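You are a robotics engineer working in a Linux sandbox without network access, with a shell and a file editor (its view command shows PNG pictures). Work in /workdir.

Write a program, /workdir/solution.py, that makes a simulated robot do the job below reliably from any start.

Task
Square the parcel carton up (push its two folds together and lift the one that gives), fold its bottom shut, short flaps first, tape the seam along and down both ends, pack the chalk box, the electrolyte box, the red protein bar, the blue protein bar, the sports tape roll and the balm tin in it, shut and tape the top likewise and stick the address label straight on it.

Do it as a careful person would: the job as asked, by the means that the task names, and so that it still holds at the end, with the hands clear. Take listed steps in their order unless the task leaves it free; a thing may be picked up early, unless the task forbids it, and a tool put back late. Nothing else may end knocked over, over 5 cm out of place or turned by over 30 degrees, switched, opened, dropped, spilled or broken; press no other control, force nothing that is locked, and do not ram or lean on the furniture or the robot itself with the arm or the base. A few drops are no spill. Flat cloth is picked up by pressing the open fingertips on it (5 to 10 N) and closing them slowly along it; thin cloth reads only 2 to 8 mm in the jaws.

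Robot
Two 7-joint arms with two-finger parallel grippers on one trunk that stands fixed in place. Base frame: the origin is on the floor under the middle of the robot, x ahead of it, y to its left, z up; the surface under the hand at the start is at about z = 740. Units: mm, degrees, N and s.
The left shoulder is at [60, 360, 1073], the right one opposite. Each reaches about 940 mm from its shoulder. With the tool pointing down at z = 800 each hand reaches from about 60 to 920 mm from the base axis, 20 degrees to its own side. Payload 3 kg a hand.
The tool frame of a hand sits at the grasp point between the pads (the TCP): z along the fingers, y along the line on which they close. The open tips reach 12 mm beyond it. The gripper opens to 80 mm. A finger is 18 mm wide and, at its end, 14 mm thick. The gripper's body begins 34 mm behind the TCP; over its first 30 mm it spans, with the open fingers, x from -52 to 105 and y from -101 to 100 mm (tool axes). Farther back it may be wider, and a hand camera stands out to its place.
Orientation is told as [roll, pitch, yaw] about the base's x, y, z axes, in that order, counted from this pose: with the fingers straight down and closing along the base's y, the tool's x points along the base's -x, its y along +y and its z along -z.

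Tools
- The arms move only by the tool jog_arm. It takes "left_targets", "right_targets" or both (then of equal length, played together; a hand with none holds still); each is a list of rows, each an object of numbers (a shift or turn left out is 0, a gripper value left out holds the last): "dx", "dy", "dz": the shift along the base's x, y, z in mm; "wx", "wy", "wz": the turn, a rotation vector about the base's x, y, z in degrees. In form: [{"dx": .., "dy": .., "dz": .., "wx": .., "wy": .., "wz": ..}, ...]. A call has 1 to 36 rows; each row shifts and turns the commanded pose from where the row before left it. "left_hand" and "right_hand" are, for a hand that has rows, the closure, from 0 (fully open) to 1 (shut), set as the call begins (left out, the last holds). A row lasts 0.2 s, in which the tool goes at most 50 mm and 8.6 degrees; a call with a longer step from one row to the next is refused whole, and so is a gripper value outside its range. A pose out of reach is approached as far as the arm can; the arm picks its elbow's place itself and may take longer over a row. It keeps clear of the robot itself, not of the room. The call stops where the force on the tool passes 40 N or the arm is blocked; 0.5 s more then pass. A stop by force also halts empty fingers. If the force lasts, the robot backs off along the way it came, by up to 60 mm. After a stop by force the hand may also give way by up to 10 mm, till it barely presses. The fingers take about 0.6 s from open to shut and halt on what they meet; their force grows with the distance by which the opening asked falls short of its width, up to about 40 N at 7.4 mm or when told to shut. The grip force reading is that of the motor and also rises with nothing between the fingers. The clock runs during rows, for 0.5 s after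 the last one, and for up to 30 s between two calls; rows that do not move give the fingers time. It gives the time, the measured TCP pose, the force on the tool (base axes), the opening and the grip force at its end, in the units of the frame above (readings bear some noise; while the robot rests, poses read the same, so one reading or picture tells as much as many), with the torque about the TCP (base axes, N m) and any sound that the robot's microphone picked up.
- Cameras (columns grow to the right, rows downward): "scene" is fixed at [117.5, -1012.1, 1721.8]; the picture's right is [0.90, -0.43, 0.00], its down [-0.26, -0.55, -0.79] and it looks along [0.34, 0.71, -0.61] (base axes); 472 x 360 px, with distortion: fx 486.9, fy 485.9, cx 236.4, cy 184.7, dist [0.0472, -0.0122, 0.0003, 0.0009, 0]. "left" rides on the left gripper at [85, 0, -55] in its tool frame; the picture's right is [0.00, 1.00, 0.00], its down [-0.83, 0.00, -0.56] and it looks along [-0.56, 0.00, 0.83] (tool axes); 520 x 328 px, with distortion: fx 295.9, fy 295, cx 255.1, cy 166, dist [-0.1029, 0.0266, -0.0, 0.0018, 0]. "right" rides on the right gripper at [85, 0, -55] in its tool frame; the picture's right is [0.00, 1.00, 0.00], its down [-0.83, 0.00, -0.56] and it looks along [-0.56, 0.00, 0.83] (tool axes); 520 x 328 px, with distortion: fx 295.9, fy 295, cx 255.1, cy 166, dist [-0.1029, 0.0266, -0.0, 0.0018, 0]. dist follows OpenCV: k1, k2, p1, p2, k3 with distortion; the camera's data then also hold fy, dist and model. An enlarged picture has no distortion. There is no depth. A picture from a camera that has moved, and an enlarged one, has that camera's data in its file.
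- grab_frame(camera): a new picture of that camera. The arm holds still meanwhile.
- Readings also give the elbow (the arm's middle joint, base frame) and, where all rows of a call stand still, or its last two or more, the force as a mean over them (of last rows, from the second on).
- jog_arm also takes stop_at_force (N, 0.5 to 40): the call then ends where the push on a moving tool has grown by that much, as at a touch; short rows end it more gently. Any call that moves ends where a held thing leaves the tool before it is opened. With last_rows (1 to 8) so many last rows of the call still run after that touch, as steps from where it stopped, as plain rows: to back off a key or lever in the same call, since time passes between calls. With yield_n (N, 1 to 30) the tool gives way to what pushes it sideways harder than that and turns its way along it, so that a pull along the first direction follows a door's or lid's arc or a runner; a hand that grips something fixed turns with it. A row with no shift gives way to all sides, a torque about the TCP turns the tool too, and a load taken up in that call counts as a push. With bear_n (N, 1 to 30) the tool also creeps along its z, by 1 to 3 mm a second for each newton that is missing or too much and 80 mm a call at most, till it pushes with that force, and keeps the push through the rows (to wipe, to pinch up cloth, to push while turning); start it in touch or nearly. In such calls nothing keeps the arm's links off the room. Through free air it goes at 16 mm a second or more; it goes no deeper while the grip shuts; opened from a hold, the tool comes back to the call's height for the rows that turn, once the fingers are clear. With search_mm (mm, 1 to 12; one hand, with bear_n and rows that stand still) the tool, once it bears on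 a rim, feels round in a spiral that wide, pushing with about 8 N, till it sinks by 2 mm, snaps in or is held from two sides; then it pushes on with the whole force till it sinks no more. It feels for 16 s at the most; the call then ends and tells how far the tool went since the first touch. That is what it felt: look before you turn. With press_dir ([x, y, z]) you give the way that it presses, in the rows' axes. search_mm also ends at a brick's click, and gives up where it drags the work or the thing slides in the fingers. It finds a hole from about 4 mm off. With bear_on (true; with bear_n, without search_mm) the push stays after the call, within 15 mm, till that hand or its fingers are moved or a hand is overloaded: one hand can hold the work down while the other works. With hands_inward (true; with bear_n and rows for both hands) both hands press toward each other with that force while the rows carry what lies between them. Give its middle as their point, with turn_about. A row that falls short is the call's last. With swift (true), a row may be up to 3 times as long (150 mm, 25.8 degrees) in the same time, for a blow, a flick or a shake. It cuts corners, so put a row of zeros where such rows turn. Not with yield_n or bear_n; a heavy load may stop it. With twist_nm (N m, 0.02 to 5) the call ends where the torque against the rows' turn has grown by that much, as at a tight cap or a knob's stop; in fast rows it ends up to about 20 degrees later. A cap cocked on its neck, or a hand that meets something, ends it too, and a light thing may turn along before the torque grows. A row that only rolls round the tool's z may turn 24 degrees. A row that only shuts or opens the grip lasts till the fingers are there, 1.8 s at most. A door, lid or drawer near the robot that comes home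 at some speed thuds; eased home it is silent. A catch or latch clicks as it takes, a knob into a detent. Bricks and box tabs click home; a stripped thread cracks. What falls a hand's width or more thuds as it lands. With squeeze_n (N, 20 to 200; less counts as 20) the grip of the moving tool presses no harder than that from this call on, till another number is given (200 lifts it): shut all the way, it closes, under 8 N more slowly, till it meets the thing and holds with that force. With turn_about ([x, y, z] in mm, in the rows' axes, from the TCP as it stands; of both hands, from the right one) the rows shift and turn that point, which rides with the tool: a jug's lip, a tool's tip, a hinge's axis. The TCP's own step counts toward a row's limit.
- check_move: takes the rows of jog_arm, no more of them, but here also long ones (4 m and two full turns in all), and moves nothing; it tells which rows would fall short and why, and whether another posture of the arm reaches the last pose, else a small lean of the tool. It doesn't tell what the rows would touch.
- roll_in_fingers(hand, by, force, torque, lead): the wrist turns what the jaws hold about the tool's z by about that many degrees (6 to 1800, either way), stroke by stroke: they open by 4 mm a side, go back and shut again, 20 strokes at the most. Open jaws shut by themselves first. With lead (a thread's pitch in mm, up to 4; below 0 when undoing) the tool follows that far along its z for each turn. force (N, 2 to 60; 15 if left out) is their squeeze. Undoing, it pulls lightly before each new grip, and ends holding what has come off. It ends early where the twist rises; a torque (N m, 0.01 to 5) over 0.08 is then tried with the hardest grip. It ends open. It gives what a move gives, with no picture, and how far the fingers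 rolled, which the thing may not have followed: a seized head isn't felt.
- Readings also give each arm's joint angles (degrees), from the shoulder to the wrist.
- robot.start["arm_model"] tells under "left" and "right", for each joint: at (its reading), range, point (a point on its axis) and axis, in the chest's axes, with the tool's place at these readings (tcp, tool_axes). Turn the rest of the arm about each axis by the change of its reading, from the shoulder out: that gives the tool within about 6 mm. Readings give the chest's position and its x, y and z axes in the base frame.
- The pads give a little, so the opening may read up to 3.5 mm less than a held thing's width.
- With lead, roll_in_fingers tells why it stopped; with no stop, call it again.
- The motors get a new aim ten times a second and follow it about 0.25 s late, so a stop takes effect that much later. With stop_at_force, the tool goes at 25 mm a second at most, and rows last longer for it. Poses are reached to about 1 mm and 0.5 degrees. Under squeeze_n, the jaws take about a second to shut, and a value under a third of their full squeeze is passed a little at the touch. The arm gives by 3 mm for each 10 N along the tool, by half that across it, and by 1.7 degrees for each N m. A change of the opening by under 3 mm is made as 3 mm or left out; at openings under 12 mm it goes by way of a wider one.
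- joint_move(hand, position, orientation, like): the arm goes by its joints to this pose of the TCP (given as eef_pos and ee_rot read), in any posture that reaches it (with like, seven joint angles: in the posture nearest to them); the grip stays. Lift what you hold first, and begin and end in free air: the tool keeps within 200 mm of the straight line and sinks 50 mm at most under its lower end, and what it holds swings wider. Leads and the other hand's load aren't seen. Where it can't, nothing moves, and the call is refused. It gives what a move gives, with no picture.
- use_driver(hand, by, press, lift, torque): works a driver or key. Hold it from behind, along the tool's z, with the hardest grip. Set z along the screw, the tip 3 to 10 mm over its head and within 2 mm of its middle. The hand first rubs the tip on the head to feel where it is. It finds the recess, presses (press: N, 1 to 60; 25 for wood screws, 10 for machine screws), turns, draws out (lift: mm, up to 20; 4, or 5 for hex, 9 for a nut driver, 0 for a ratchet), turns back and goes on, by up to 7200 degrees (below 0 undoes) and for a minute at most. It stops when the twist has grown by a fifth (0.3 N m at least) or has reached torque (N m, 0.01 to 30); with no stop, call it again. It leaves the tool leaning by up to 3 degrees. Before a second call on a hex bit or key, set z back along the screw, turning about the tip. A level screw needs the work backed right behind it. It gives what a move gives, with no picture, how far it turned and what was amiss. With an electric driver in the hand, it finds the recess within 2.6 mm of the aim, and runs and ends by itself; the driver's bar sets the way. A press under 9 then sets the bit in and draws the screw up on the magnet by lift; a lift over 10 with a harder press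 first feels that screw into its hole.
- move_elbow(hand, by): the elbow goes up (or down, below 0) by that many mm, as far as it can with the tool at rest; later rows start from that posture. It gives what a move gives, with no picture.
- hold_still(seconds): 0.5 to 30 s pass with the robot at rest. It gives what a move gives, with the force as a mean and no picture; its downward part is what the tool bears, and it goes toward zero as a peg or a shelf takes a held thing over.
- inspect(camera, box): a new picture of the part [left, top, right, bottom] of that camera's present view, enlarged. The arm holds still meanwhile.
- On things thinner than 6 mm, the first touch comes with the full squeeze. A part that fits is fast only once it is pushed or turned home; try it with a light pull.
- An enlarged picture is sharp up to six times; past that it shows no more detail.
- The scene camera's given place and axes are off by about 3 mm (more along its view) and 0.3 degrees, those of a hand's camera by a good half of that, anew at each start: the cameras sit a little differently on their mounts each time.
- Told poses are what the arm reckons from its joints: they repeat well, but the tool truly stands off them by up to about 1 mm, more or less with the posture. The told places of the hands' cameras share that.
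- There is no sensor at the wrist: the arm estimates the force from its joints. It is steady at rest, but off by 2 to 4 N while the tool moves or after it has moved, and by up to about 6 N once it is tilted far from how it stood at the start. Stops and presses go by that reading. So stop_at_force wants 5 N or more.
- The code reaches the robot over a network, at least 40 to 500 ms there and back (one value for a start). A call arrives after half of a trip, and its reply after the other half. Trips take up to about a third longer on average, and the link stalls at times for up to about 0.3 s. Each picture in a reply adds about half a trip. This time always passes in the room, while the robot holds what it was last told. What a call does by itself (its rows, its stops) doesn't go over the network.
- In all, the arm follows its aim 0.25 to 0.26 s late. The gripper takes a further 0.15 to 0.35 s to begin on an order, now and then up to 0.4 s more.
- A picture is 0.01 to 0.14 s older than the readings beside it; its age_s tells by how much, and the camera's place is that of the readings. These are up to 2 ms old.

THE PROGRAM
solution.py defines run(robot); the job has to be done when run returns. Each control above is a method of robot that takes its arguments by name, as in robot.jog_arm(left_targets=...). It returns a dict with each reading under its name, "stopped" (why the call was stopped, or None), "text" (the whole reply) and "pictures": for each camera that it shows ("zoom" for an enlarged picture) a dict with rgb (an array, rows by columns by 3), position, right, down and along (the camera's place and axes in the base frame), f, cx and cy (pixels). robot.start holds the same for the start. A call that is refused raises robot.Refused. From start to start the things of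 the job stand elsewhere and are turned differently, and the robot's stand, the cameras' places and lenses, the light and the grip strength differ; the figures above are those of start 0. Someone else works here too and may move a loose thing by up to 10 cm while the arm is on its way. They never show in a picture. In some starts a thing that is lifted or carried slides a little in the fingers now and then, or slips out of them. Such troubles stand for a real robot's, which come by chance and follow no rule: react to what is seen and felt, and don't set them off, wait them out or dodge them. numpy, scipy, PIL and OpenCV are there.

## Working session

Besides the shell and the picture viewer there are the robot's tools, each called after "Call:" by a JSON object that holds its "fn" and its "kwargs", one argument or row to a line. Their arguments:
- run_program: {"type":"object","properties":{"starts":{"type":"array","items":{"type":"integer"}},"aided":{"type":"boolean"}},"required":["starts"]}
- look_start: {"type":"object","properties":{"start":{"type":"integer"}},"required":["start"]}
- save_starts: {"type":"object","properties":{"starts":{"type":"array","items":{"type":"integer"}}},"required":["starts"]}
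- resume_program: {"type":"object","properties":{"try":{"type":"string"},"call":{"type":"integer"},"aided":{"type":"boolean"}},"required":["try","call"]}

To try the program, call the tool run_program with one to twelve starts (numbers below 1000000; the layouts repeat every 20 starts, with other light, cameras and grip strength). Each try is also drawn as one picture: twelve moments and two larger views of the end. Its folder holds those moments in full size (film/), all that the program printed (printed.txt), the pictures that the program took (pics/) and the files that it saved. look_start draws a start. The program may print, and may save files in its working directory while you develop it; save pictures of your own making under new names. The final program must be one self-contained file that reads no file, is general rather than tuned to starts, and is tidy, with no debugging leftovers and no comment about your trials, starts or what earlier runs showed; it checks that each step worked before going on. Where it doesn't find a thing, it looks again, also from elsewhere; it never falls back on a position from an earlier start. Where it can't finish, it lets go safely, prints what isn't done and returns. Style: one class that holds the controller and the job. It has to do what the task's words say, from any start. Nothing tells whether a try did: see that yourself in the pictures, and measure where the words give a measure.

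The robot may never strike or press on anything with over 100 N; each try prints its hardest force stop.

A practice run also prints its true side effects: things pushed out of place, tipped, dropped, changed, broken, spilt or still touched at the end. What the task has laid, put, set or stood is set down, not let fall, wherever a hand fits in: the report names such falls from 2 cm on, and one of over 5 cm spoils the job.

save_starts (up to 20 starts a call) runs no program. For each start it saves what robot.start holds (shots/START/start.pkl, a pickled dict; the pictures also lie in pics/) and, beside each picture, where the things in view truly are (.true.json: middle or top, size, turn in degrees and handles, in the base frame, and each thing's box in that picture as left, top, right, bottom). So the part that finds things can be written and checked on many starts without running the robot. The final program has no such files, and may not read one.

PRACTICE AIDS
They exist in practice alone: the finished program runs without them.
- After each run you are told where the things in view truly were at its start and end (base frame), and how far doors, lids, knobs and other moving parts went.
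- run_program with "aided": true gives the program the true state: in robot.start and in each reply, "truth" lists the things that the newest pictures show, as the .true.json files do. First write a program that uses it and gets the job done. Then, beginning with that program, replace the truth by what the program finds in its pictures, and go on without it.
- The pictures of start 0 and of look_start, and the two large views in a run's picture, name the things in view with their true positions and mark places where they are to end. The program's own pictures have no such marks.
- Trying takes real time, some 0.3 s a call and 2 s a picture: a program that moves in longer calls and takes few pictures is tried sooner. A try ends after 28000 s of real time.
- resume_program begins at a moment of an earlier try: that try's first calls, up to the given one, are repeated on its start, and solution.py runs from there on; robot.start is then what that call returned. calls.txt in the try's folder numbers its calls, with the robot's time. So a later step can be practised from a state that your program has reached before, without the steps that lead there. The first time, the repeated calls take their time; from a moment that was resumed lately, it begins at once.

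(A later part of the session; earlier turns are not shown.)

Call:
{"fn": "run_program", "kwargs": {
  "starts": [283,284,285,286,287,288,289,290,291,292,293,294]
}}

```text
start 283: the program ran to its end; ended at 1489 s after 697 calls; force stops 0; side effects: none; picture: runs/129_start283/film.png
truly, at the start (base frame, mm): parcel carton middle [602.0, 20.0, 742.0], turned -81.0 degrees; chalk box middle [758.0, 235.0, 757.0], turned 157.0 degrees; parcel carton inside top [558.0, 13.0, 828.0], turned -81.0 degrees; electrolyte box middle [404.0, 171.0, 753.0], turned -87.0 degrees; red protein bar middle [363.0, 53.0, 749.0], turned -101.0 degrees; blue protein bar middle [512.0, 212.0, 749.0], turned 79.0 degrees; sports tape roll middle [477.0, 374.0, 752.0], turned 87.0 degrees; balm tin middle [560.0, 391.0, 751.0], turned 105.0 degrees; address label middle [640.0, -514.0, 815.0], turned -85.0 degrees; parcel carton back wall middle [628.0, -148.0, 752.0], turned to 178.0 degrees (shut 90.0, open 0.0); parcel carton back bottom flap middle [535.0, -162.0, 752.0], turned to 0.0 degrees (shut 90.0, open 0.0); parcel carton right bottom flap middle [544.0, -196.0, 745.0], turned to -0.0 degrees (shut 90.0, open 0.0); parcel carton back top flap middle [721.0, -134.0, 752.0], turned to 0.0 degrees (shut 90.0, open 0.0); leaflet middle [878.0, -144.0, 873.0], turned -84.0 degrees; red tape gun middle [586.0, -333.0, 769.0], turned -7.0 degrees; parcel carton front bottom flap middle [509.0, 6.0, 742.0], turned to 0.0 degrees (shut 90.0, open 0.0)
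truly, at the end (base frame, mm): parcel carton middle [603.0, -7.0, 792.0], turned -62.0 degrees; address label middle [487.0, -66.0, 845.0], turned 28.0 degrees
truly, parts that move: parcel carton back wall turns from 90 (shut) to 0 (open) degrees: 178 at the start, 46.8 to 178 on the way, 90.1 at the end; parcel carton back bottom flap turns from 90 (shut) to 0 (open) degrees: 0 at the start, -2 to 90.3 on the way, 90 at the end; parcel carton right bottom flap turns from 90 (shut) to 0 (open) degrees: -0 at the start, -0 to 119.5 on the way, 89.7 at the end; parcel carton back top flap turns from 90 (shut) to 0 (open) degrees: 0 at the start, -2.5 to 90.3 on the way, 90.2 at the end; parcel carton front bottom flap turns from 90 (shut) to 0 (open) degrees: 0 at the start, -1.5 to 90.3 on the way, 90 at the end; parcel carton left bottom flap turns from 90 (shut) to 0 (open) degrees: 0 at the start, -0.1 to 120.5 on the way, 89.7 at the end; parcel carton left wall turns from 90 (shut) to 0 (open) degrees: 2 at the start, 2 to 133.2 on the way, 89.9 at the end; parcel carton left top flap turns from 90 (shut) to 0 (open) degrees: 0 at the start, 0 to 118.4 on the way, 89.9 at the end
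Trouble in trying to make room: stopped in row 7 (left hand): the held thing left the tool; the commanded pose is now the measured one
Trouble in trying to make room: stopped in row 1 (left hand): the held thing left the tool; the commanded pose is now the measured one
Trouble in trying to pack the chalk box: stopped in row 5 (left hand): the held thing left the tool; the commanded pose is now the measured one
Trouble in trying to pack the blue protein bar: stopped in row 3 (left hand): the held thing left the tool; the commanded pose is now the measured one
The parcel is packed, taped and labelled.

start 284: the program ran to its end; ended at 1223 s after 649 calls; force stops 0; side effects: none; picture: runs/129_start284/film.png
truly, at the start (base frame, mm): parcel carton middle [488.0, 65.0, 742.0], turned -90.0 degrees; chalk box middle [519.0, 475.0, 757.0], turned 150.0 degrees; parcel carton inside top [443.0, 65.0, 828.0], turned -90.0 degrees; electrolyte box middle [626.0, 402.0, 753.0], turned -99.0 degrees; red protein bar middle [570.0, 239.0, 749.0], turned -102.0 degrees; blue protein bar middle [410.0, 431.0, 749.0], turned -109.0 degrees; sports tape roll middle [677.0, 268.0, 752.0], turned -38.0 degrees; balm tin middle [513.0, 369.0, 751.0], turned -104.0 degrees; address label middle [563.0, -465.0, 815.0], turned -90.0 degrees; parcel carton back top flap middle [582.0, -105.0, 752.0], turned to 0.0 degrees (shut 90.0, open 0.0); parcel carton front top flap middle [582.0, 65.0, 742.0], turned to 0.0 degrees (shut 90.0, open 0.0); parcel carton back wall middle [488.0, -105.0, 752.0], turned to 178.0 degrees (shut 90.0, open 0.0); parcel carton left top flap middle [578.0, 100.0, 749.0], turned to 0.0 degrees (shut 90.0, open 0.0);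 parcel carton left wall middle [488.0, 100.0, 749.0], turned to 2.0 degrees (shut 90.0, open 0.0); parcel carton right wall middle [488.0, -140.0, 745.0], turned to 2.0 degrees (shut 90.0, open 0.0); parcel carton back bottom flap middle [394.0, -105.0, 752.0], turned to 0.0 degrees (shut 90.0, open 0.0)
truly, at the end (base frame, mm): parcel carton middle [599.0, 8.0, 792.0], turned -63.0 degrees; address label middle [483.0, -51.0, 845.0], turned 27.0 degrees
truly, parts that move: parcel carton back top flap turns from 90 (shut) to 0 (open) degrees: 0 at the start, -2.3 to 90.3 on the way, 90.2 at the end; parcel carton front top flap turns from 90 (shut) to 0 (open) degrees: 0 at the start, -1.6 to 90.3 on the way, 90.2 at the end; parcel carton back wall turns from 90 (shut) to 0 (open) degrees: 178 at the start, 46.6 to 178 on the way, 90.1 at the end; parcel carton left top flap turns from 90 (shut) to 0 (open) degrees: 0 at the start, 0 to 120.3 on the way, 89.9 at the end; parcel carton left wall turns from 90 (shut) to 0 (open) degrees: 2 at the start, 2 to 133.4 on the way, 89.9 at the end; parcel carton right wall turns from 90 (shut) to 0 (open) degrees: 2 at the start, 2 to 133.4 on the way, 89.9 at the end; parcel carton back bottom flap turns from 90 (shut) to 0 (open) degrees: 0 at the start, -1.4 to 90.3 on the way, 90 at the end; parcel carton right top flap turns from 90 (shut) to 0 (open) degrees: -0 at the start, -0 to 119.8 on the way, 90 at the end
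Trouble in trying to pack the blue protein bar: the hand has no room at the blue protein bar
The parcel is packed, taped and labelled.

start 285: the program ran to its end; ended at 1261 s after 593 calls; force stops 0; side effects: none; picture: runs/129_start285/film.png
truly, at the start (base frame, mm): parcel carton middle [620.0, 30.0, 742.0], turned -96.0 degrees; chalk box middle [808.0, 213.0, 757.0], turned 80.0 degrees; parcel carton inside top [575.0, 35.0, 828.0], turned -96.0 degrees; electrolyte box middle [537.0, 422.0, 753.0], turned -69.0 degrees; red protein bar middle [535.0, 228.0, 749.0], turned 115.0 degrees; blue protein bar middle [708.0, 267.0, 749.0], turned -101.0 degrees; sports tape roll middle [645.0, 424.0, 752.0], turned -83.0 degrees; balm tin middle [726.0, 390.0, 751.0], turned 159.0 degrees; address label middle [633.0, -514.0, 815.0], turned -107.0 degrees; parcel carton back bottom flap middle [508.0, -129.0, 752.0], turned to 0.0 degrees (shut 90.0, open 0.0); parcel carton right bottom flap middle [509.0, -164.0, 745.0], turned to -0.0 degrees (shut 90.0, open 0.0); parcel carton back wall middle [602.0, -139.0, 752.0], turned to 178.0 degrees (shut 90.0, open 0.0); parcel carton right wall middle [598.0, -174.0, 745.0], turned to 2.0 degrees (shut 90.0, open 0.0); parcel carton back top flap middle [695.0, -149.0, 752.0], turned to 0.0 degrees (shut 90.0, open 0.0); parcel carton right top flap middle [687.0, -183.0, 745.0], turned to -0.0 degrees (shut 90.0, open 0.0); parcel carton front bottom flap middle [526.0, 40.0, 742.0], turned to 0.0 degrees (shut 90.0, open 0.0)
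truly, at the end (base frame, mm): parcel carton middle [664.0, 5.0, 792.0], turned -62.0 degrees; address label middle [547.0, -53.0, 845.0], turned 29.0 degrees
truly, parts that move: parcel carton back bottom flap turns from 90 (shut) to 0 (open) degrees: 0 at the start, -2 to 90.3 on the way, 90 at the end; parcel carton right bottom flap turns from 90 (shut) to 0 (open) degrees: -0 at the start, -0 to 120.3 on the way, 89.7 at the end; parcel carton back wall turns from 90 (shut) to 0 (open) degrees: 178 at the start, 47.2 to 178 on the way, 90.1 at the end; parcel carton right wall turns from 90 (shut) to 0 (open) degrees: 2 at the start, 2 to 132.8 on the way, 89.9 at the end; parcel carton back top flap turns from 90 (shut) to 0 (open) degrees: 0 at the start, -2.3 to 90.3 on the way, 90.2 at the end; parcel carton right top flap turns from 90 (shut) to 0 (open) degrees: -0 at the start, -0 to 120.1 on the way, 89.9 at the end; parcel carton front bottom flap turns from 90 (shut) to 0 (open) degrees: 0 at the start, -1.9 to 90.3 on the way, 90 at the end; parcel carton left wall turns from 90 (shut) to 0 (open) degrees: 2 at the start, 2 to 132.8 on the way, 89.9 at the end
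The parcel is packed, taped and labelled.

start 286: the program ran to its end; ended at 1293 s after 620 calls; force stops 0; side effects: none; picture: runs/129_start286/film.png
truly, at the start (base frame, mm): parcel carton middle [438.0, 65.0, 742.0], turned -90.0 degrees; chalk box middle [661.0, 186.0, 757.0], turned 110.0 degrees; parcel carton inside top [393.0, 65.0, 828.0], turned -90.0 degrees; electrolyte box middle [588.0, 417.0, 753.0], turned 66.0 degrees; red protein bar middle [304.0, 367.0, 749.0], turned 71.0 degrees; blue protein bar middle [439.0, 227.0, 749.0], turned 19.0 degrees; sports tape roll middle [598.0, 275.0, 752.0], turned 23.0 degrees; balm tin middle [440.0, 392.0, 751.0], turned -114.0 degrees; address label middle [513.0, -465.0, 815.0], turned -90.0 degrees; parcel carton back wall middle [438.0, -105.0, 752.0], turned to 178.0 degrees (shut 90.0, open 0.0); parcel carton back top flap middle [532.0, -105.0, 752.0], turned to 0.0 degrees (shut 90.0, open 0.0); parcel carton back bottom flap middle [344.0, -105.0, 752.0], turned to 0.0 degrees (shut 90.0, open 0.0); parcel carton front top flap middle [532.0, 65.0, 742.0], turned to 0.0 degrees (shut 90.0, open 0.0); parcel carton right bottom flap middle [348.0, -140.0, 745.0], turned to -0.0 degrees (shut 90.0, open 0.0); parcel carton left wall middle [438.0, 100.0, 749.0], turned to 2.0 degrees (shut 90.0, open 0.0); parcel carton left top flap middle [528.0, 100.0, 749.0], turned to 0.0 degrees (shut 90.0, open 0.0)
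truly, at the end (base frame, mm): parcel carton middle [557.0, -10.0, 792.0], turned -62.0 degrees; address label middle [441.0, -70.0, 845.0], turned 28.0 degrees
truly, parts that move: parcel carton back wall turns from 90 (shut) to 0 (open) degrees: 178 at the start, 47.5 to 178 on the way, 90.1 at the end; parcel carton back top flap turns from 90 (shut) to 0 (open) degrees: 0 at the start, -1.8 to 90.3 on the way, 90.2 at the end; parcel carton back bottom flap turns from 90 (shut) to 0 (open) degrees: 0 at the start, -2.2 to 90.3 on the way, 90 at the end; parcel carton front top flap turns from 90 (shut) to 0 (open) degrees: 0 at the start, -1.5 to 90.3 on the way, 90.2 at the end; parcel carton right bottom flap turns from 90 (shut) to 0 (open) degrees: -0 at the start, -0 to 118.6 on the way, 89.7 at the end; parcel carton left wall turns from 90 (shut) to 0 (open) degrees: 2 at the start, 2 to 132.5 on the way, 89.9 at the end; parcel carton left top flap turns from 90 (shut) to 0 (open) degrees: 0 at the start, 0 to 119.8 on the way, 89.9 at the end; parcel carton right top flap turns from 90 (shut) to 0 (open) degrees: -0 at the start, -0 to 120.2 on the way, 89.9 at the end
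The parcel is packed, taped and labelled.

start 287: the program ran to its end; ended at 1311 s after 645 calls; force stops 0; side effects: none; picture: runs/129_start287/film.png
truly, at the start (base frame, mm): parcel carton middle [456.0, 113.0, 742.0], turned -87.0 degrees; chalk box middle [623.0, 224.0, 757.0], turned 122.0 degrees; parcel carton inside top [411.0, 110.0, 828.0], turned -87.0 degrees; electrolyte box middle [390.0, 329.0, 753.0], turned 46.0 degrees; red protein bar middle [302.0, 433.0, 749.0], turned 143.0 degrees; blue protein bar middle [395.0, 511.0, 749.0], turned -84.0 degrees; sports tape roll middle [633.0, 379.0, 752.0], turned -94.0 degrees; balm tin middle [520.0, 412.0, 751.0], turned -19.0 degrees; address label middle [458.0, -406.0, 815.0], turned -94.0 degrees; parcel carton back top flap middle [558.0, -52.0, 752.0], turned to 0.0 degrees (shut 90.0, open 0.0); leaflet middle [785.0, 82.0, 873.0], turned -89.0 degrees; parcel carton back wall middle [465.0, -57.0, 752.0], turned to 178.0 degrees (shut 90.0, open 0.0); parcel carton right wall middle [467.0, -92.0, 745.0], turned to 2.0 degrees (shut 90.0, open 0.0); parcel carton front top flap middle [549.0, 118.0, 742.0], turned to 0.0 degrees (shut 90.0, open 0.0); parcel carton left top flap middle [544.0, 153.0, 749.0], turned to 0.0 degrees (shut 90.0, open 0.0); red tape gun middle [474.0, -246.0, 769.0], turned -1.0 degrees
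truly, at the end (base frame, mm): parcel carton middle [578.0, 48.0, 792.0], turned -62.0 degrees; address label middle [464.0, -12.0, 845.0], turned 29.0 degrees; parcel carton left top flap middle [464.0, 76.0, 839.0], turned to 89.9 degrees (shut 90.0, open 0.0)
truly, parts that move: parcel carton back top flap turns from 90 (shut) to 0 (open) degrees: 0 at the start, -1.7 to 90.3 on the way, 90.2 at the end; parcel carton back wall turns from 90 (shut) to 0 (open) degrees: 178 at the start, 46.6 to 178 on the way, 90.1 at the end; parcel carton right wall turns from 90 (shut) to 0 (open) degrees: 2 at the start, 2 to 133.4 on the way, 89.9 at the end; parcel carton front top flap turns from 90 (shut) to 0 (open) degrees: 0 at the start, -1.5 to 90.3 on the way, 90.2 at the end; parcel carton left top flap turns from 90 (shut) to 0 (open) degrees: 0 at the start, 0 to 120.6 on the way, 89.9 at the end; parcel carton right top flap turns from 90 (shut) to 0 (open) degrees: -0 at the start, -0 to 119.7 on the way, 90 at the end; parcel carton right bottom flap turns from 90 (shut) to 0 (open) degrees: -0 at the start, -0.3 to 119.6 on the way, 89.7 at the end; parcel carton back bottom flap turns from 90 (shut) to 0 (open) degrees: 0 at the start, -2.3 to 90.3 on the way, 90 at the end
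The parcel is packed, taped and labelled.

start 288: the program ran to its end; ended at 1271 s after 602 calls; force stops 0; side effects: none; picture: runs/129_start288/film.png
truly, at the start (base frame, mm): parcel carton middle [661.0, 30.0, 742.0], turned -117.0 degrees; chalk box middle [561.0, 460.0, 757.0], turned -175.0 degrees; parcel carton inside top [621.0, 50.0, 828.0], turned -117.0 degrees; electrolyte box middle [722.0, 309.0, 753.0], turned 175.0 degrees; red protein bar middle [549.0, 341.0, 749.0], turned 23.0 degrees; blue protein bar middle [822.0, 171.0, 749.0], turned -81.0 degrees; sports tape roll middle [732.0, 475.0, 752.0], turned 108.0 degrees; balm tin middle [500.0, 251.0, 751.0], turned -15.0 degrees; address label middle [794.0, -465.0, 815.0], turned -93.0 degrees; parcel carton back wall middle [584.0, -121.0, 752.0], turned to 178.0 degrees (shut 90.0, open 0.0); parcel carton back top flap middle [667.0, -164.0, 752.0], turned to 0.0 degrees (shut 90.0, open 0.0); parcel carton back bottom flap middle [500.0, -79.0, 752.0], turned to 0.0 degrees (shut 90.0, open 0.0); parcel carton front top flap middle [744.0, -12.0, 742.0], turned to 0.0 degrees (shut 90.0, open 0.0); parcel carton left bottom flap middle [597.0, 102.0, 749.0], turned to 0.0 degrees (shut 90.0, open 0.0); parcel carton left wall middle [677.0, 62.0, 749.0], turned to 2.0 degrees (shut 90.0, open 0.0); red tape gun middle [680.0, -312.0, 769.0], turned 0.0 degrees
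truly, at the end (base frame, mm): parcel carton middle [672.0, -7.0, 792.0], turned -64.0 degrees; address label middle [554.0, -63.0, 845.0], turned 27.0 degrees
truly, parts that move: parcel carton back wall turns from 90 (shut) to 0 (open) degrees: 178 at the start, 46.8 to 178 on the way, 90.1 at the end; parcel carton back top flap turns from 90 (shut) to 0 (open) degrees: 0 at the start, -2.6 to 90.3 on the way, 90.2 at the end; parcel carton back bottom flap turns from 90 (shut) to 0 (open) degrees: 0 at the start, -2.1 to 90.3 on the way, 90 at the end; parcel carton front top flap turns from 90 (shut) to 0 (open) degrees: 0 at the start, -1.9 to 90.3 on the way, 90.2 at the end; parcel carton left bottom flap turns from 90 (shut) to 0 (open) degrees: 0 at the start, -0.1 to 120.2 on the way, 89.7 at the end; parcel carton left wall turns from 90 (shut) to 0 (open) degrees: 2 at the start, 2 to 133.2 on the way, 89.9 at the end; parcel carton left top flap turns from 90 (shut) to 0 (open) degrees: 0 at the start, 0 to 120 on the way, 89.9 at the end; parcel carton front bottom flap turns from 90 (shut) to 0 (open) degrees: 0 at the start, -2.6 to 90.3 on the way, 90 at the end
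The parcel is packed, taped and labelled.

start 289: the program ran to its end; ended at 1375 s after 690 calls; force stops 0; side effects: none; picture: runs/129_start289/film.png
truly, at the start (base frame, mm): parcel carton middle [438.0, 115.0, 742.0], turned -90.0 degrees; chalk box middle [640.0, 169.0, 757.0], turned 108.0 degrees; parcel carton inside top [393.0, 115.0, 828.0], turned -90.0 degrees; electrolyte box middle [589.0, 455.0, 753.0], turned 145.0 degrees; red protein bar middle [308.0, 375.0, 749.0], turned 122.0 degrees; blue protein bar middle [417.0, 302.0, 749.0], turned -99.0 degrees; sports tape roll middle [390.0, 461.0, 752.0], turned 96.0 degrees; balm tin middle [529.0, 316.0, 751.0], turned -11.0 degrees; address label middle [513.0, -415.0, 815.0], turned -90.0 degrees; parcel carton back top flap middle [532.0, -55.0, 752.0], turned to 0.0 degrees (shut 90.0, open 0.0); parcel carton back wall middle [438.0, -55.0, 752.0], turned to 178.0 degrees (shut 90.0, open 0.0); parcel carton front top flap middle [532.0, 115.0, 742.0], turned to 0.0 degrees (shut 90.0, open 0.0); parcel carton back bottom flap middle [344.0, -55.0, 752.0], turned to 0.0 degrees (shut 90.0, open 0.0); parcel carton left top flap middle [528.0, 150.0, 749.0], turned to 0.0 degrees (shut 90.0, open 0.0); leaflet middle [807.0, 25.0, 873.0], turned -90.0 degrees; red tape gun middle [437.0, -256.0, 769.0], turned 2.0 degrees
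truly, at the end (base frame, mm): parcel carton middle [563.0, 16.0, 792.0], turned -61.0 degrees; address label middle [449.0, -48.0, 845.0], turned 30.0 degrees
truly, parts that move: parcel carton back top flap turns from 90 (shut) to 0 (open) degrees: 0 at the start, -2.5 to 90.3 on the way, 90.2 at the end; parcel carton back wall turns from 90 (shut) to 0 (open) degrees: 178 at the start, 46 to 178 on the way, 90.1 at the end; parcel carton front top flap turns from 90 (shut) to 0 (open) degrees: 0 at the start, -1.6 to 90.3 on the way, 90.2 at the end; parcel carton back bottom flap turns from 90 (shut) to 0 (open) degrees: 0 at the start, -1.6 to 90.3 on the way, 90 at the end; parcel carton left top flap turns from 90 (shut) to 0 (open) degrees: 0 at the start, 0 to 120.1 on the way, 89.9 at the end; parcel carton right top flap turns from 90 (shut) to 0 (open) degrees: -0 at the start, -0 to 120.2 on the way, 89.9 at the end; parcel carton right wall turns from 90 (shut) to 0 (open) degrees: 2 at the start, 2 to 134 on the way, 89.9 at the end; parcel carton right bottom flap turns from 90 (shut) to 0 (open) degrees: -0 at the start, -0.6 to 120.2 on the way, 89.7 at the end
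The parcel is packed, taped and labelled.

start 290: the program ran to its end; ended at 1326 s after 641 calls; force stops 0; side effects: none; picture: runs/129_start290/film.png
truly, at the start (base frame, mm): parcel carton middle [588.0, 15.0, 742.0], turned -90.0 degrees; chalk box middle [784.0, 39.0, 757.0], turned 159.0 degrees; parcel carton inside top [543.0, 15.0, 828.0], turned -90.0 degrees; electrolyte box middle [683.0, 218.0, 753.0], turned -129.0 degrees; red protein bar middle [449.0, 349.0, 749.0], turned 103.0 degrees; blue protein bar middle [548.0, 220.0, 749.0], turned -94.0 degrees; sports tape roll middle [573.0, 413.0, 752.0], turned -169.0 degrees; balm tin middle [742.0, 323.0, 751.0], turned -67.0 degrees; address label middle [663.0, -515.0, 815.0], turned -90.0 degrees; parcel carton back bottom flap middle [494.0, -155.0, 752.0], turned to 0.0 degrees (shut 90.0, open 0.0); parcel carton back wall middle [588.0, -155.0, 752.0], turned to 178.0 degrees (shut 90.0, open 0.0); parcel carton right bottom flap middle [498.0, -190.0, 745.0], turned to -0.0 degrees (shut 90.0, open 0.0); parcel carton back top flap middle [682.0, -155.0, 752.0], turned to 0.0 degrees (shut 90.0, open 0.0); red tape gun middle [587.0, -356.0, 769.0], turned 2.0 degrees; parcel carton front bottom flap middle [494.0, 15.0, 742.0], turned to 0.0 degrees (shut 90.0, open 0.0); parcel carton left bottom flap middle [498.0, 50.0, 749.0], turned to 0.0 degrees (shut 90.0, open 0.0)
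truly, at the end (base frame, mm): parcel carton middle [618.0, -11.0, 792.0], turned -62.0 degrees; address label middle [503.0, -71.0, 845.0], turned 28.0 degrees
truly, parts that move: parcel carton back bottom flap turns from 90 (shut) to 0 (open) degrees: 0 at the start, -2 to 90.3 on the way, 90 at the end; parcel carton back wall turns from 90 (shut) to 0 (open) degrees: 178 at the start, 47 to 178 on the way, 90.1 at the end; parcel carton right bottom flap turns from 90 (shut) to 0 (open) degrees: -0 at the start, -0 to 120.1 on the way, 89.7 at the end; parcel carton back top flap turns from 90 (shut) to 0 (open) degrees: 0 at the start, -2.1 to 90.3 on the way, 90.2 at the end; parcel carton front bottom flap turns from 90 (shut) to 0 (open) degrees: 0 at the start, -2.4 to 90.3 on the way, 90 at the end; parcel carton left bottom flap turns from 90 (shut) to 0 (open) degrees: 0 at the start, 0 to 120.7 on the way, 89.7 at the end; parcel carton left top flap turns from 90 (shut) to 0 (open) degrees: 0 at the start, 0 to 120.4 on the way, 90 at the end; parcel carton left wall turns from 90 (shut) to 0 (open) degrees: 2 at the start, 2 to 133 on the way, 89.9 at the end
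Trouble in trying to pack the balm tin: stopped in row 5 (left hand): the held thing left the tool; the commanded pose is now the measured one
The parcel is packed, taped and labelled.

start 291: the program ran to its end; ended at 1228 s after 644 calls; force stops 0; side effects: none; picture: runs/129_start291/film.png
truly, at the start (base frame, mm): parcel carton middle [492.0, -54.0, 742.0], turned -77.0 degrees; chalk box middle [648.0, 121.0, 757.0], turned -161.0 degrees; parcel carton inside top [449.0, -64.0, 828.0], turned -77.0 degrees; electrolyte box middle [674.0, 250.0, 753.0], turned 44.0 degrees; red protein bar middle [470.0, 219.0, 749.0], turned 99.0 degrees; blue protein bar middle [731.0, 18.0, 749.0], turned -64.0 degrees; sports tape roll middle [417.0, 349.0, 752.0], turned -122.0 degrees; balm tin middle [555.0, 301.0, 751.0], turned 106.0 degrees; address label middle [570.0, -622.0, 815.0], turned -68.0 degrees; parcel carton back wall middle [531.0, -219.0, 752.0], turned to 178.0 degrees (shut 90.0, open 0.0); parcel carton back top flap middle [622.0, -198.0, 752.0], turned to 0.0 degrees (shut 90.0, open 0.0); parcel carton right wall middle [539.0, -253.0, 745.0], turned to 2.0 degrees (shut 90.0, open 0.0); parcel carton back bottom flap middle [439.0, -240.0, 752.0], turned to 0.0 degrees (shut 90.0, open 0.0); parcel carton right bottom flap middle [451.0, -274.0, 745.0], turned to -0.0 degrees (shut 90.0, open 0.0); parcel carton front top flap middle [583.0, -32.0, 742.0], turned to 0.0 degrees (shut 90.0, open 0.0); parcel carton left wall middle [484.0, -19.0, 749.0], turned to 2.0 degrees (shut 90.0, open 0.0)
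truly, at the end (base frame, mm): parcel carton middle [619.0, 7.0, 792.0], turned -62.0 degrees; address label middle [504.0, -52.0, 845.0], turned 28.0 degrees
truly, parts that move: parcel carton back wall turns from 90 (shut) to 0 (open) degrees: 178 at the start, 47.4 to 178 on the way, 90.1 at the end; parcel carton back top flap turns from 90 (shut) to 0 (open) degrees: 0 at the start, -2.3 to 90.3 on the way, 90.2 at the end; parcel carton right wall turns from 90 (shut) to 0 (open) degrees: 2 at the start, 2 to 132.6 on the way, 89.9 at the end; parcel carton back bottom flap turns from 90 (shut) to 0 (open) degrees: 0 at the start, -2.8 to 90.3 on the way, 90 at the end; parcel carton right bottom flap turns from 90 (shut) to 0 (open) degrees: -0 at the start, -0 to 117.8 on the way, 89.7 at the end; parcel carton front top flap turns from 90 (shut) to 0 (open) degrees: 0 at the start, -2.4 to 90.3 on the way, 90.2 at the end; parcel carton left wall turns from 90 (shut) to 0 (open) degrees: 2 at the start, 2 to 132.6 on the way, 89.9 at the end; parcel carton left top flap turns from 90 (shut) to 0 (open) degrees: 0 at the start, 0 to 119.4 on the way, 89.9 at the end
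The parcel is packed, taped and labelled.

start 292: the program ran to its end; ended at 1450 s after 678 calls; force stops 0; side effects: none; picture: runs/129_start292/film.png
truly, at the start (base frame, mm): parcel carton middle [588.0, 37.0, 742.0], turned -81.0 degrees; chalk box middle [737.0, 275.0, 757.0], turned -23.0 degrees; parcel carton inside top [544.0, 29.0, 828.0], turned -81.0 degrees; electrolyte box middle [505.0, 341.0, 753.0], turned -173.0 degrees; red protein bar middle [508.0, 217.0, 749.0], turned 21.0 degrees; blue protein bar middle [616.0, 245.0, 749.0], turned -115.0 degrees; sports tape roll middle [565.0, 428.0, 752.0], turned -73.0 degrees; balm tin middle [877.0, 270.0, 751.0], turned 40.0 degrees; address label middle [777.0, -462.0, 815.0], turned -122.0 degrees; parcel carton front bottom flap middle [495.0, 21.0, 742.0], turned to 0.0 degrees (shut 90.0, open 0.0); parcel carton left bottom flap middle [493.0, 57.0, 749.0], turned to 0.0 degrees (shut 90.0, open 0.0); parcel carton back bottom flap middle [523.0, -146.0, 752.0], turned to 0.0 degrees (shut 90.0, open 0.0); parcel carton right bottom flap middle [533.0, -180.0, 745.0], turned to -0.0 degrees (shut 90.0, open 0.0); parcel carton left wall middle [582.0, 71.0, 749.0], turned to 2.0 degrees (shut 90.0, open 0.0); parcel carton back wall middle [616.0, -131.0, 752.0], turned to 178.0 degrees (shut 90.0, open 0.0); parcel carton right wall middle [621.0, -166.0, 745.0], turned to 2.0 degrees (shut 90.0, open 0.0)
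truly, at the end (base frame, mm): parcel carton middle [664.0, 13.0, 792.0], turned -62.0 degrees; address label middle [548.0, -47.0, 845.0], turned 28.0 degrees
truly, parts that move: parcel carton front bottom flap turns from 90 (shut) to 0 (open) degrees: 0 at the start, -2.1 to 90.3 on the way, 90 at the end; parcel carton left bottom flap turns from 90 (shut) to 0 (open) degrees: 0 at the start, -0.1 to 119.9 on the way, 89.7 at the end; parcel carton back bottom flap turns from 90 (shut) to 0 (open) degrees: 0 at the start, -2.3 to 90.3 on the way, 90 at the end; parcel carton right bottom flap turns from 90 (shut) to 0 (open) degrees: -0 at the start, -0 to 120.2 on the way, 89.7 at the end; parcel carton left wall turns from 90 (shut) to 0 (open) degrees: 2 at the start, 2 to 133 on the way, 89.8 at the end; parcel carton back wall turns from 90 (shut) to 0 (open) degrees: 178 at the start, 47 to 178 on the way, 90.2 at the end; parcel carton right wall turns from 90 (shut) to 0 (open) degrees: 2 at the start, 2 to 133 on the way, 89.8 at the end; parcel carton back top flap turns from 90 (shut) to 0 (open) degrees: 0 at the start, -2.5 to 90.3 on the way, 90.2 at the end
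Trouble in trying to tape the bottom: the roller does not meet the top
The parcel is packed, taped and labelled.

start 293: the program ran to its end; ended at 1495 s after 653 calls; force stops 0; side effects: none; picture: runs/129_start293/film.png
truly, at the start (base frame, mm): parcel carton middle [391.0, 59.0, 742.0], turned -85.0 degrees; chalk box middle [428.0, 339.0, 757.0], turned 5.0 degrees; parcel carton inside top [347.0, 55.0, 828.0], turned -85.0 degrees; electrolyte box middle [609.0, -71.0, 753.0], turned 123.0 degrees; red protein bar middle [468.0, 274.0, 749.0], turned 178.0 degrees; blue protein bar middle [555.0, 387.0, 749.0], turned 158.0 degrees; sports tape roll middle [416.0, 454.0, 752.0], turned 99.0 degrees; balm tin middle [301.0, 271.0, 751.0], turned -42.0 degrees; address label middle [549.0, -471.0, 815.0], turned -87.0 degrees; parcel carton back top flap middle [500.0, -102.0, 752.0], turned to 0.0 degrees (shut 90.0, open 0.0); parcel carton right top flap middle [500.0, -137.0, 745.0], turned to -0.0 degrees (shut 90.0, open 0.0); parcel carton back wall middle [407.0, -110.0, 752.0], turned to 178.0 degrees (shut 90.0, open 0.0); parcel carton right wall middle [410.0, -145.0, 745.0], turned to 2.0 degrees (shut 90.0, open 0.0); red tape gun middle [529.0, -290.0, 769.0], turned 2.0 degrees; parcel carton front top flap middle [485.0, 68.0, 742.0], turned to 0.0 degrees (shut 90.0, open 0.0); parcel carton back bottom flap middle [313.0, -119.0, 752.0], turned to 0.0 degrees (shut 90.0, open 0.0)
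truly, at the end (base frame, mm): parcel carton middle [562.0, -5.0, 792.0], turned -63.0 degrees; address label middle [444.0, -65.0, 845.0], turned 27.0 degrees
truly, parts that move: parcel carton back top flap turns from 90 (shut) to 0 (open) degrees: 0 at the start, -1.9 to 90.3 on the way, 90.2 at the end; parcel carton right top flap turns from 90 (shut) to 0 (open) degrees: -0 at the start, -0 to 120.3 on the way, 90 at the end; parcel carton back wall turns from 90 (shut) to 0 (open) degrees: 178 at the start, 47.7 to 178 on the way, 90.1 at the end; parcel carton right wall turns from 90 (shut) to 0 (open) degrees: 2 at the start, 2 to 132.3 on the way, 89.9 at the end; parcel carton front top flap turns from 90 (shut) to 0 (open) degrees: 0 at the start, -1.7 to 90.3 on the way, 90.2 at the end; parcel carton back bottom flap turns from 90 (shut) to 0 (open) degrees: 0 at the start, -2 to 90.3 on the way, 90 at the end; parcel carton right bottom flap turns from 90 (shut) to 0 (open) degrees: -0 at the start, -0 to 119.5 on the way, 89.7 at the end; parcel carton left top flap turns from 90 (shut) to 0 (open) degrees: 0 at the start, 0 to 120 on the way, 90 at the end
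The parcel is packed, taped and labelled.

start 294: the program ran to its end; ended at 1416 s after 673 calls; force stops 0; side effects: none; picture: runs/129_start294/film.png
truly, at the start (base frame, mm): parcel carton middle [491.0, 128.0, 742.0], turned -75.0 degrees; chalk box middle [382.0, 434.0, 757.0], turned 142.0 degrees; electrolyte box middle [708.0, 189.0, 753.0], turned -12.0 degrees; red protein bar middle [738.0, 461.0, 749.0], turned 39.0 degrees; blue protein bar middle [533.0, 369.0, 749.0], turned -64.0 degrees; sports tape roll middle [433.0, 574.0, 752.0], turned 76.0 degrees; balm tin middle [542.0, 520.0, 751.0], turned 114.0 degrees; address label middle [562.0, -397.0, 815.0], turned -70.0 degrees; parcel carton back wall middle [536.0, -36.0, 752.0], turned to 178.0 degrees (shut 90.0, open 0.0); parcel carton back top flap middle [627.0, -11.0, 752.0], turned to 0.0 degrees (shut 90.0, open 0.0); parcel carton back bottom flap middle [446.0, -61.0, 752.0], turned to 0.0 degrees (shut 90.0, open 0.0); parcel carton left wall middle [482.0, 162.0, 749.0], turned to 2.0 degrees (shut 90.0, open 0.0); parcel carton front top flap middle [581.0, 153.0, 742.0], turned to 0.0 degrees (shut 90.0, open 0.0); parcel carton front bottom flap middle [400.0, 103.0, 742.0], turned to 0.0 degrees (shut 90.0, open 0.0); parcel carton left top flap middle [568.0, 186.0, 749.0], turned to 0.0 degrees (shut 90.0, open 0.0); parcel carton left bottom flap middle [395.0, 138.0, 749.0], turned to 0.0 degrees (shut 90.0, open 0.0)
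truly, at the end (base frame, mm): parcel carton middle [565.0, 81.0, 792.0], turned -62.0 degrees; address label middle [450.0, 22.0, 845.0], turned 27.0 degrees; parcel carton left top flap middle [452.0, 110.0, 839.0], turned to 90.0 degrees (shut 90.0, open 0.0)
truly, parts that move: parcel carton back wall turns from 90 (shut) to 0 (open) degrees: 178 at the start, 46.4 to 178 on the way, 90.1 at the end; parcel carton back top flap turns from 90 (shut) to 0 (open) degrees: 0 at the start, -2.7 to 90.3 on the way, 90.2 at the end; parcel carton back bottom flap turns from 90 (shut) to 0 (open) degrees: 0 at the start, -2.4 to 90.3 on the way, 90 at the end; parcel carton left wall turns from 90 (shut) to 0 (open) degrees: 2 at the start, 2 to 133.6 on the way, 89.9 at the end; parcel carton front top flap turns from 90 (shut) to 0 (open) degrees: 0 at the start, -1.8 to 90.3 on the way, 90.2 at the end; parcel carton front bottom flap turns from 90 (shut) to 0 (open) degrees: 0 at the start, -2.5 to 90.3 on the way, 90 at the end; parcel carton left top flap turns from 90 (shut) to 0 (open) degrees: 0 at the start, 0 to 120.6 on the way, 90 at the end; parcel carton left bottom flap turns from 90 (shut) to 0 (open) degrees: 0 at the start, -0.4 to 120.6 on the way, 89.7 at the end
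Trouble in trying to pack the chalk box: stopped in row 5 (left hand): the held thing left the tool; the commanded pose is now the measured one
Trouble in trying to pack the sports tape roll: stopped in row 6 (left hand): the held thing left the tool; the commanded pose is now the measured one
The parcel is packed, taped and labelled.
```

```bash
cd /workdir; S="283 284 285 286 287 288 289 290 291 292 293 294"; python3 dev/tails101.py 129 $S 2>&1 | cut -c1-200; python3 dev/ends.py 129 $S; cat dev/ends.py
```

```text
283 q=0.97 off=[0. 2. 2.] tails=[65, 62] | q=0.97 off=[0. 0. 1.] tails=[99, 99]
284 q=0.98 off=[1. 2. 1.] tails=[63, 63] | q=0.97 off=[2. 0. 0.] tails=[99, 99]
285 q=0.97 off=[-0. -2.  1.] tails=[63, 61] | q=0.97 off=[0. 1. 1.] tails=[99, 99]
286 q=0.97 off=[1. 2. 1.] tails=[63, 64] | q=0.97 off=[ 0. -0.  1.] tails=[99, 99]
287 q=0.97 off=[0. 4. 1.] tails=[63, 65] | q=0.96 off=[ 1. -0.  0.] tails=[99, 99]
288 q=0.97 off=[2. 2. 1.] tails=[63, 62] | q=0.97 off=[1. 2. 1.] tails=[99, 99]
289 q=0.97 off=[ 1. -4.  1.] tails=[63, 63] | q=0.97 off=[-0.  0.  0.] tails=[99, 99]
290 q=0.97 off=[1. 4. 0.] tails=[62, 63] | q=0.97 off=[1. 3. 0.] tails=[99, 99]
291 q=0.97 off=[0. 2. 1.] tails=[63, 64] | q=0.97 off=[1. 1. 1.] tails=[99, 99]
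292 q=0.97 off=[1. 0. 1.] tails=[64, 62] | q=0.97 off=[ 1. -0.  2.] tails=[99, 99]
293 q=0.97 off=[0. 3. 1.] tails=[64, 64] | q=0.97 off=[1. 0. 1.] tails=[99, 99]
294 q=0.97 off=[1. 2. 0.] tails=[62, 63] | q=0.97 off=[-0.  1.  0.] tails=[99, 99]
"""ends.py RUN starts: chk/ends.png = last right-hand view and the last look into the open carton"""
import sys,glob,json,os,numpy as np
from PIL import Image, ImageDraw
sys.path.insert(0,'/workdir'); import solution as S
RUN=sys.argv[1]; A=[];B=[]
for s in sys.argv[2:]:
    fs=sorted(glob.glob(f'runs/{RUN}_start{s}/pics/*.json'),key=lambda f:int(os.path.basename(f).split('_')[0]))
    D=[json.load(open(f)) for f in fs]
    def tile(f,box):
        im=np.asarray(Image.open(f[:-5]+'.png').convert('RGB').crop(box)).astype(float); im=Image.fromarray((255*(im/np.percentile(im,99.5)).clip(0,1)**.8).astype('uint8')).resize((320,240),Image.LANCZOS)
        ImageDraw.Draw(im).text((3,2),f'{s} {os.path.basename(f)[:-5]}',fill=(255,255,0)); return im
    A.append(tile(fs[-1],(127,64,383,256)))
    def hit(d): p,a=np.array(d['position']),np.array(d['along']); return p+a*(800-p[2])/a[2]
    k=[i for i,(f,d) in enumerate(zip(fs,D)) if f.endswith('left.json') and d['along'][2]<-.97 and abs(hit(d)[1]+25)<70 and abs(d['position'][2]-1189)<15]
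    B.append(tile(fs[k[-1]],(95,44,415,284)) if k else Image.new('RGB',(320,240)))
for T,n in((A,'ends'),(B,'insides')):
    M=Image.new('RGB',(320*4,240*((len(T)+3)//4)))
    for k,t in enumerate(T): M.paste(t,(k%4*320,k//4*240))
    M.save(f'chk/{n}.png')
```

View /workdir/chk/ends.png

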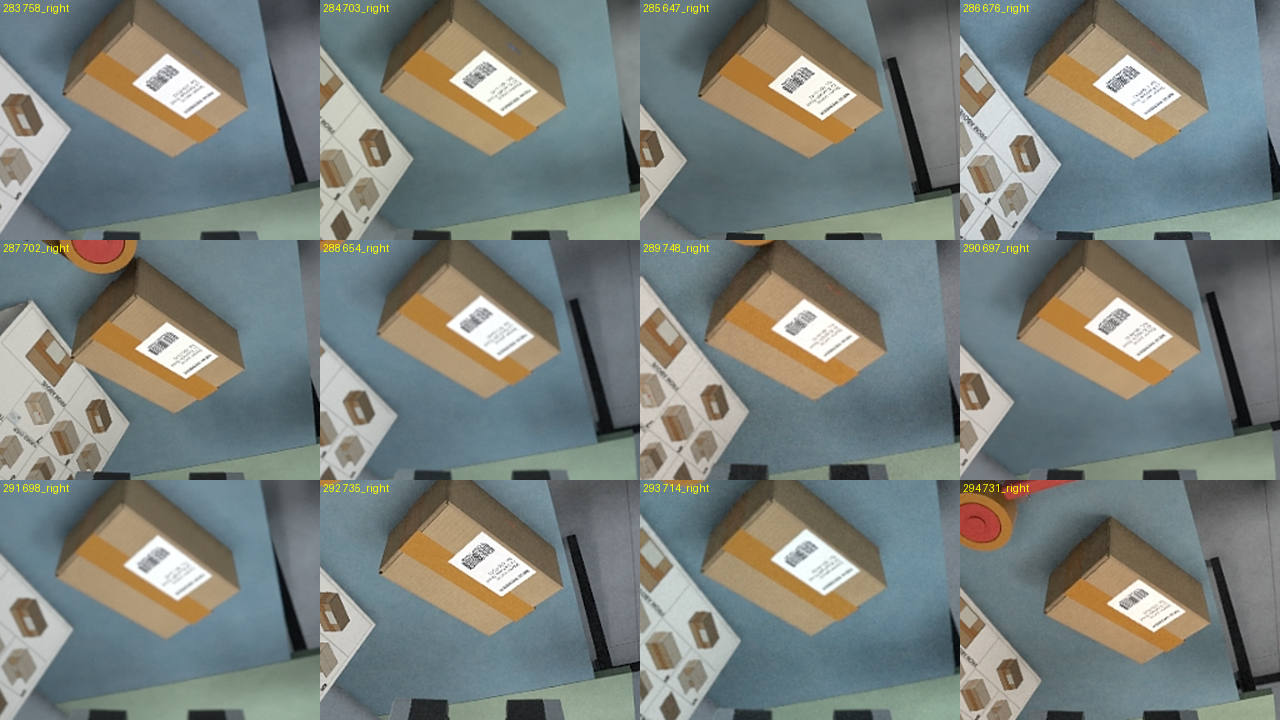

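View /workdir/chk/insides.png

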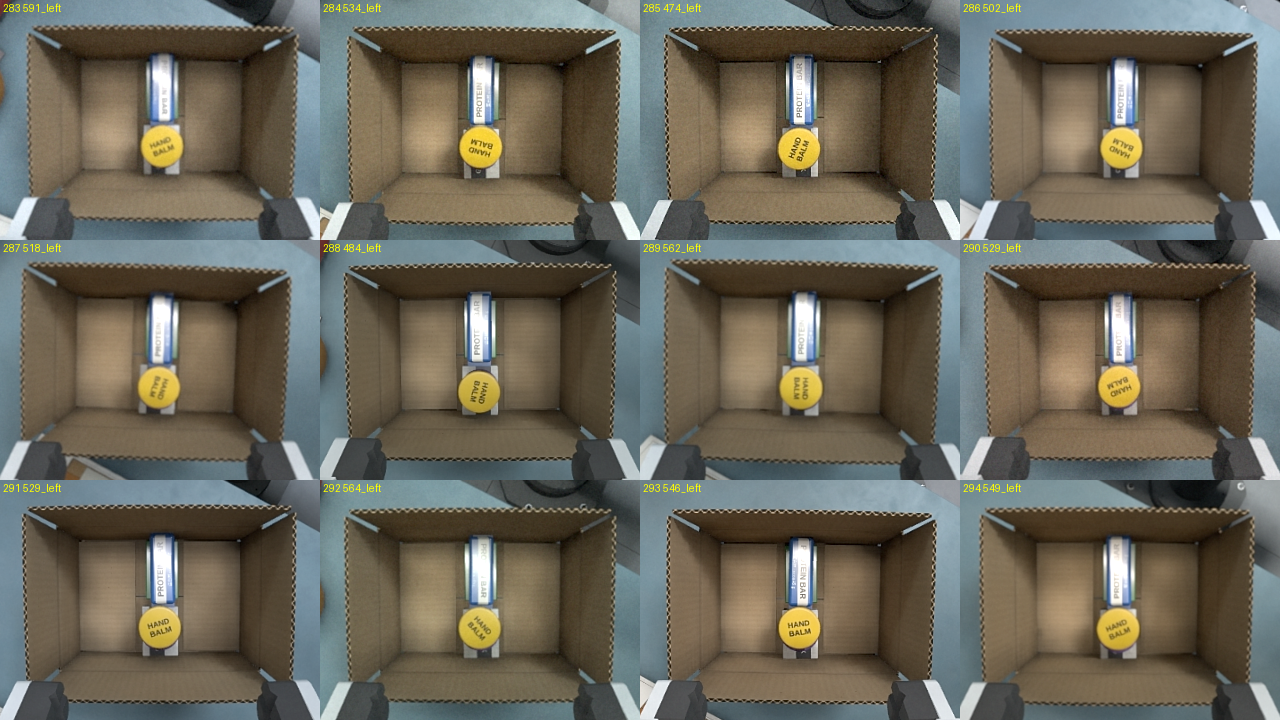

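```bash
cd /workdir && ls runs/129_start283/film | tr '\n' ' '; python3 - <<'E'
import glob
from PIL import Image, ImageDraw
T=[]
for s in range(283,295):
    f=sorted(glob.glob(f'runs/129_start{s}/film/*.png'))
    f=[x for x in f if 'end' not in x.split('/')[-1]] or f
    im=Image.open(f[-1]).convert('RGB'); 
    if s==283: print(f[-1],im.size)
    im=im.resize((400,int(400*im.height/im.width)),Image.LANCZOS); ImageDraw.Draw(im).text((3,2),str(s),fill=(255,255,0)); T.append(im)
w,h=T[0].size; M=Image.new('RGB',(w*4,h*3))
for k,t in enumerate(T): M.paste(t,(k%4*w,k//4*h))
M.save('chk/m.png')
E
```

```text
00_0s.png 01_38s.png 02_91s.png 03_134s.png 04_231s.png 05_338s.png 06_532s.png 07_734s.png 08_904s.png 09_1063s.png 10_1308s.png 11_1489s.png runs/129_start283/film/11_1489s.png (640, 400)
```

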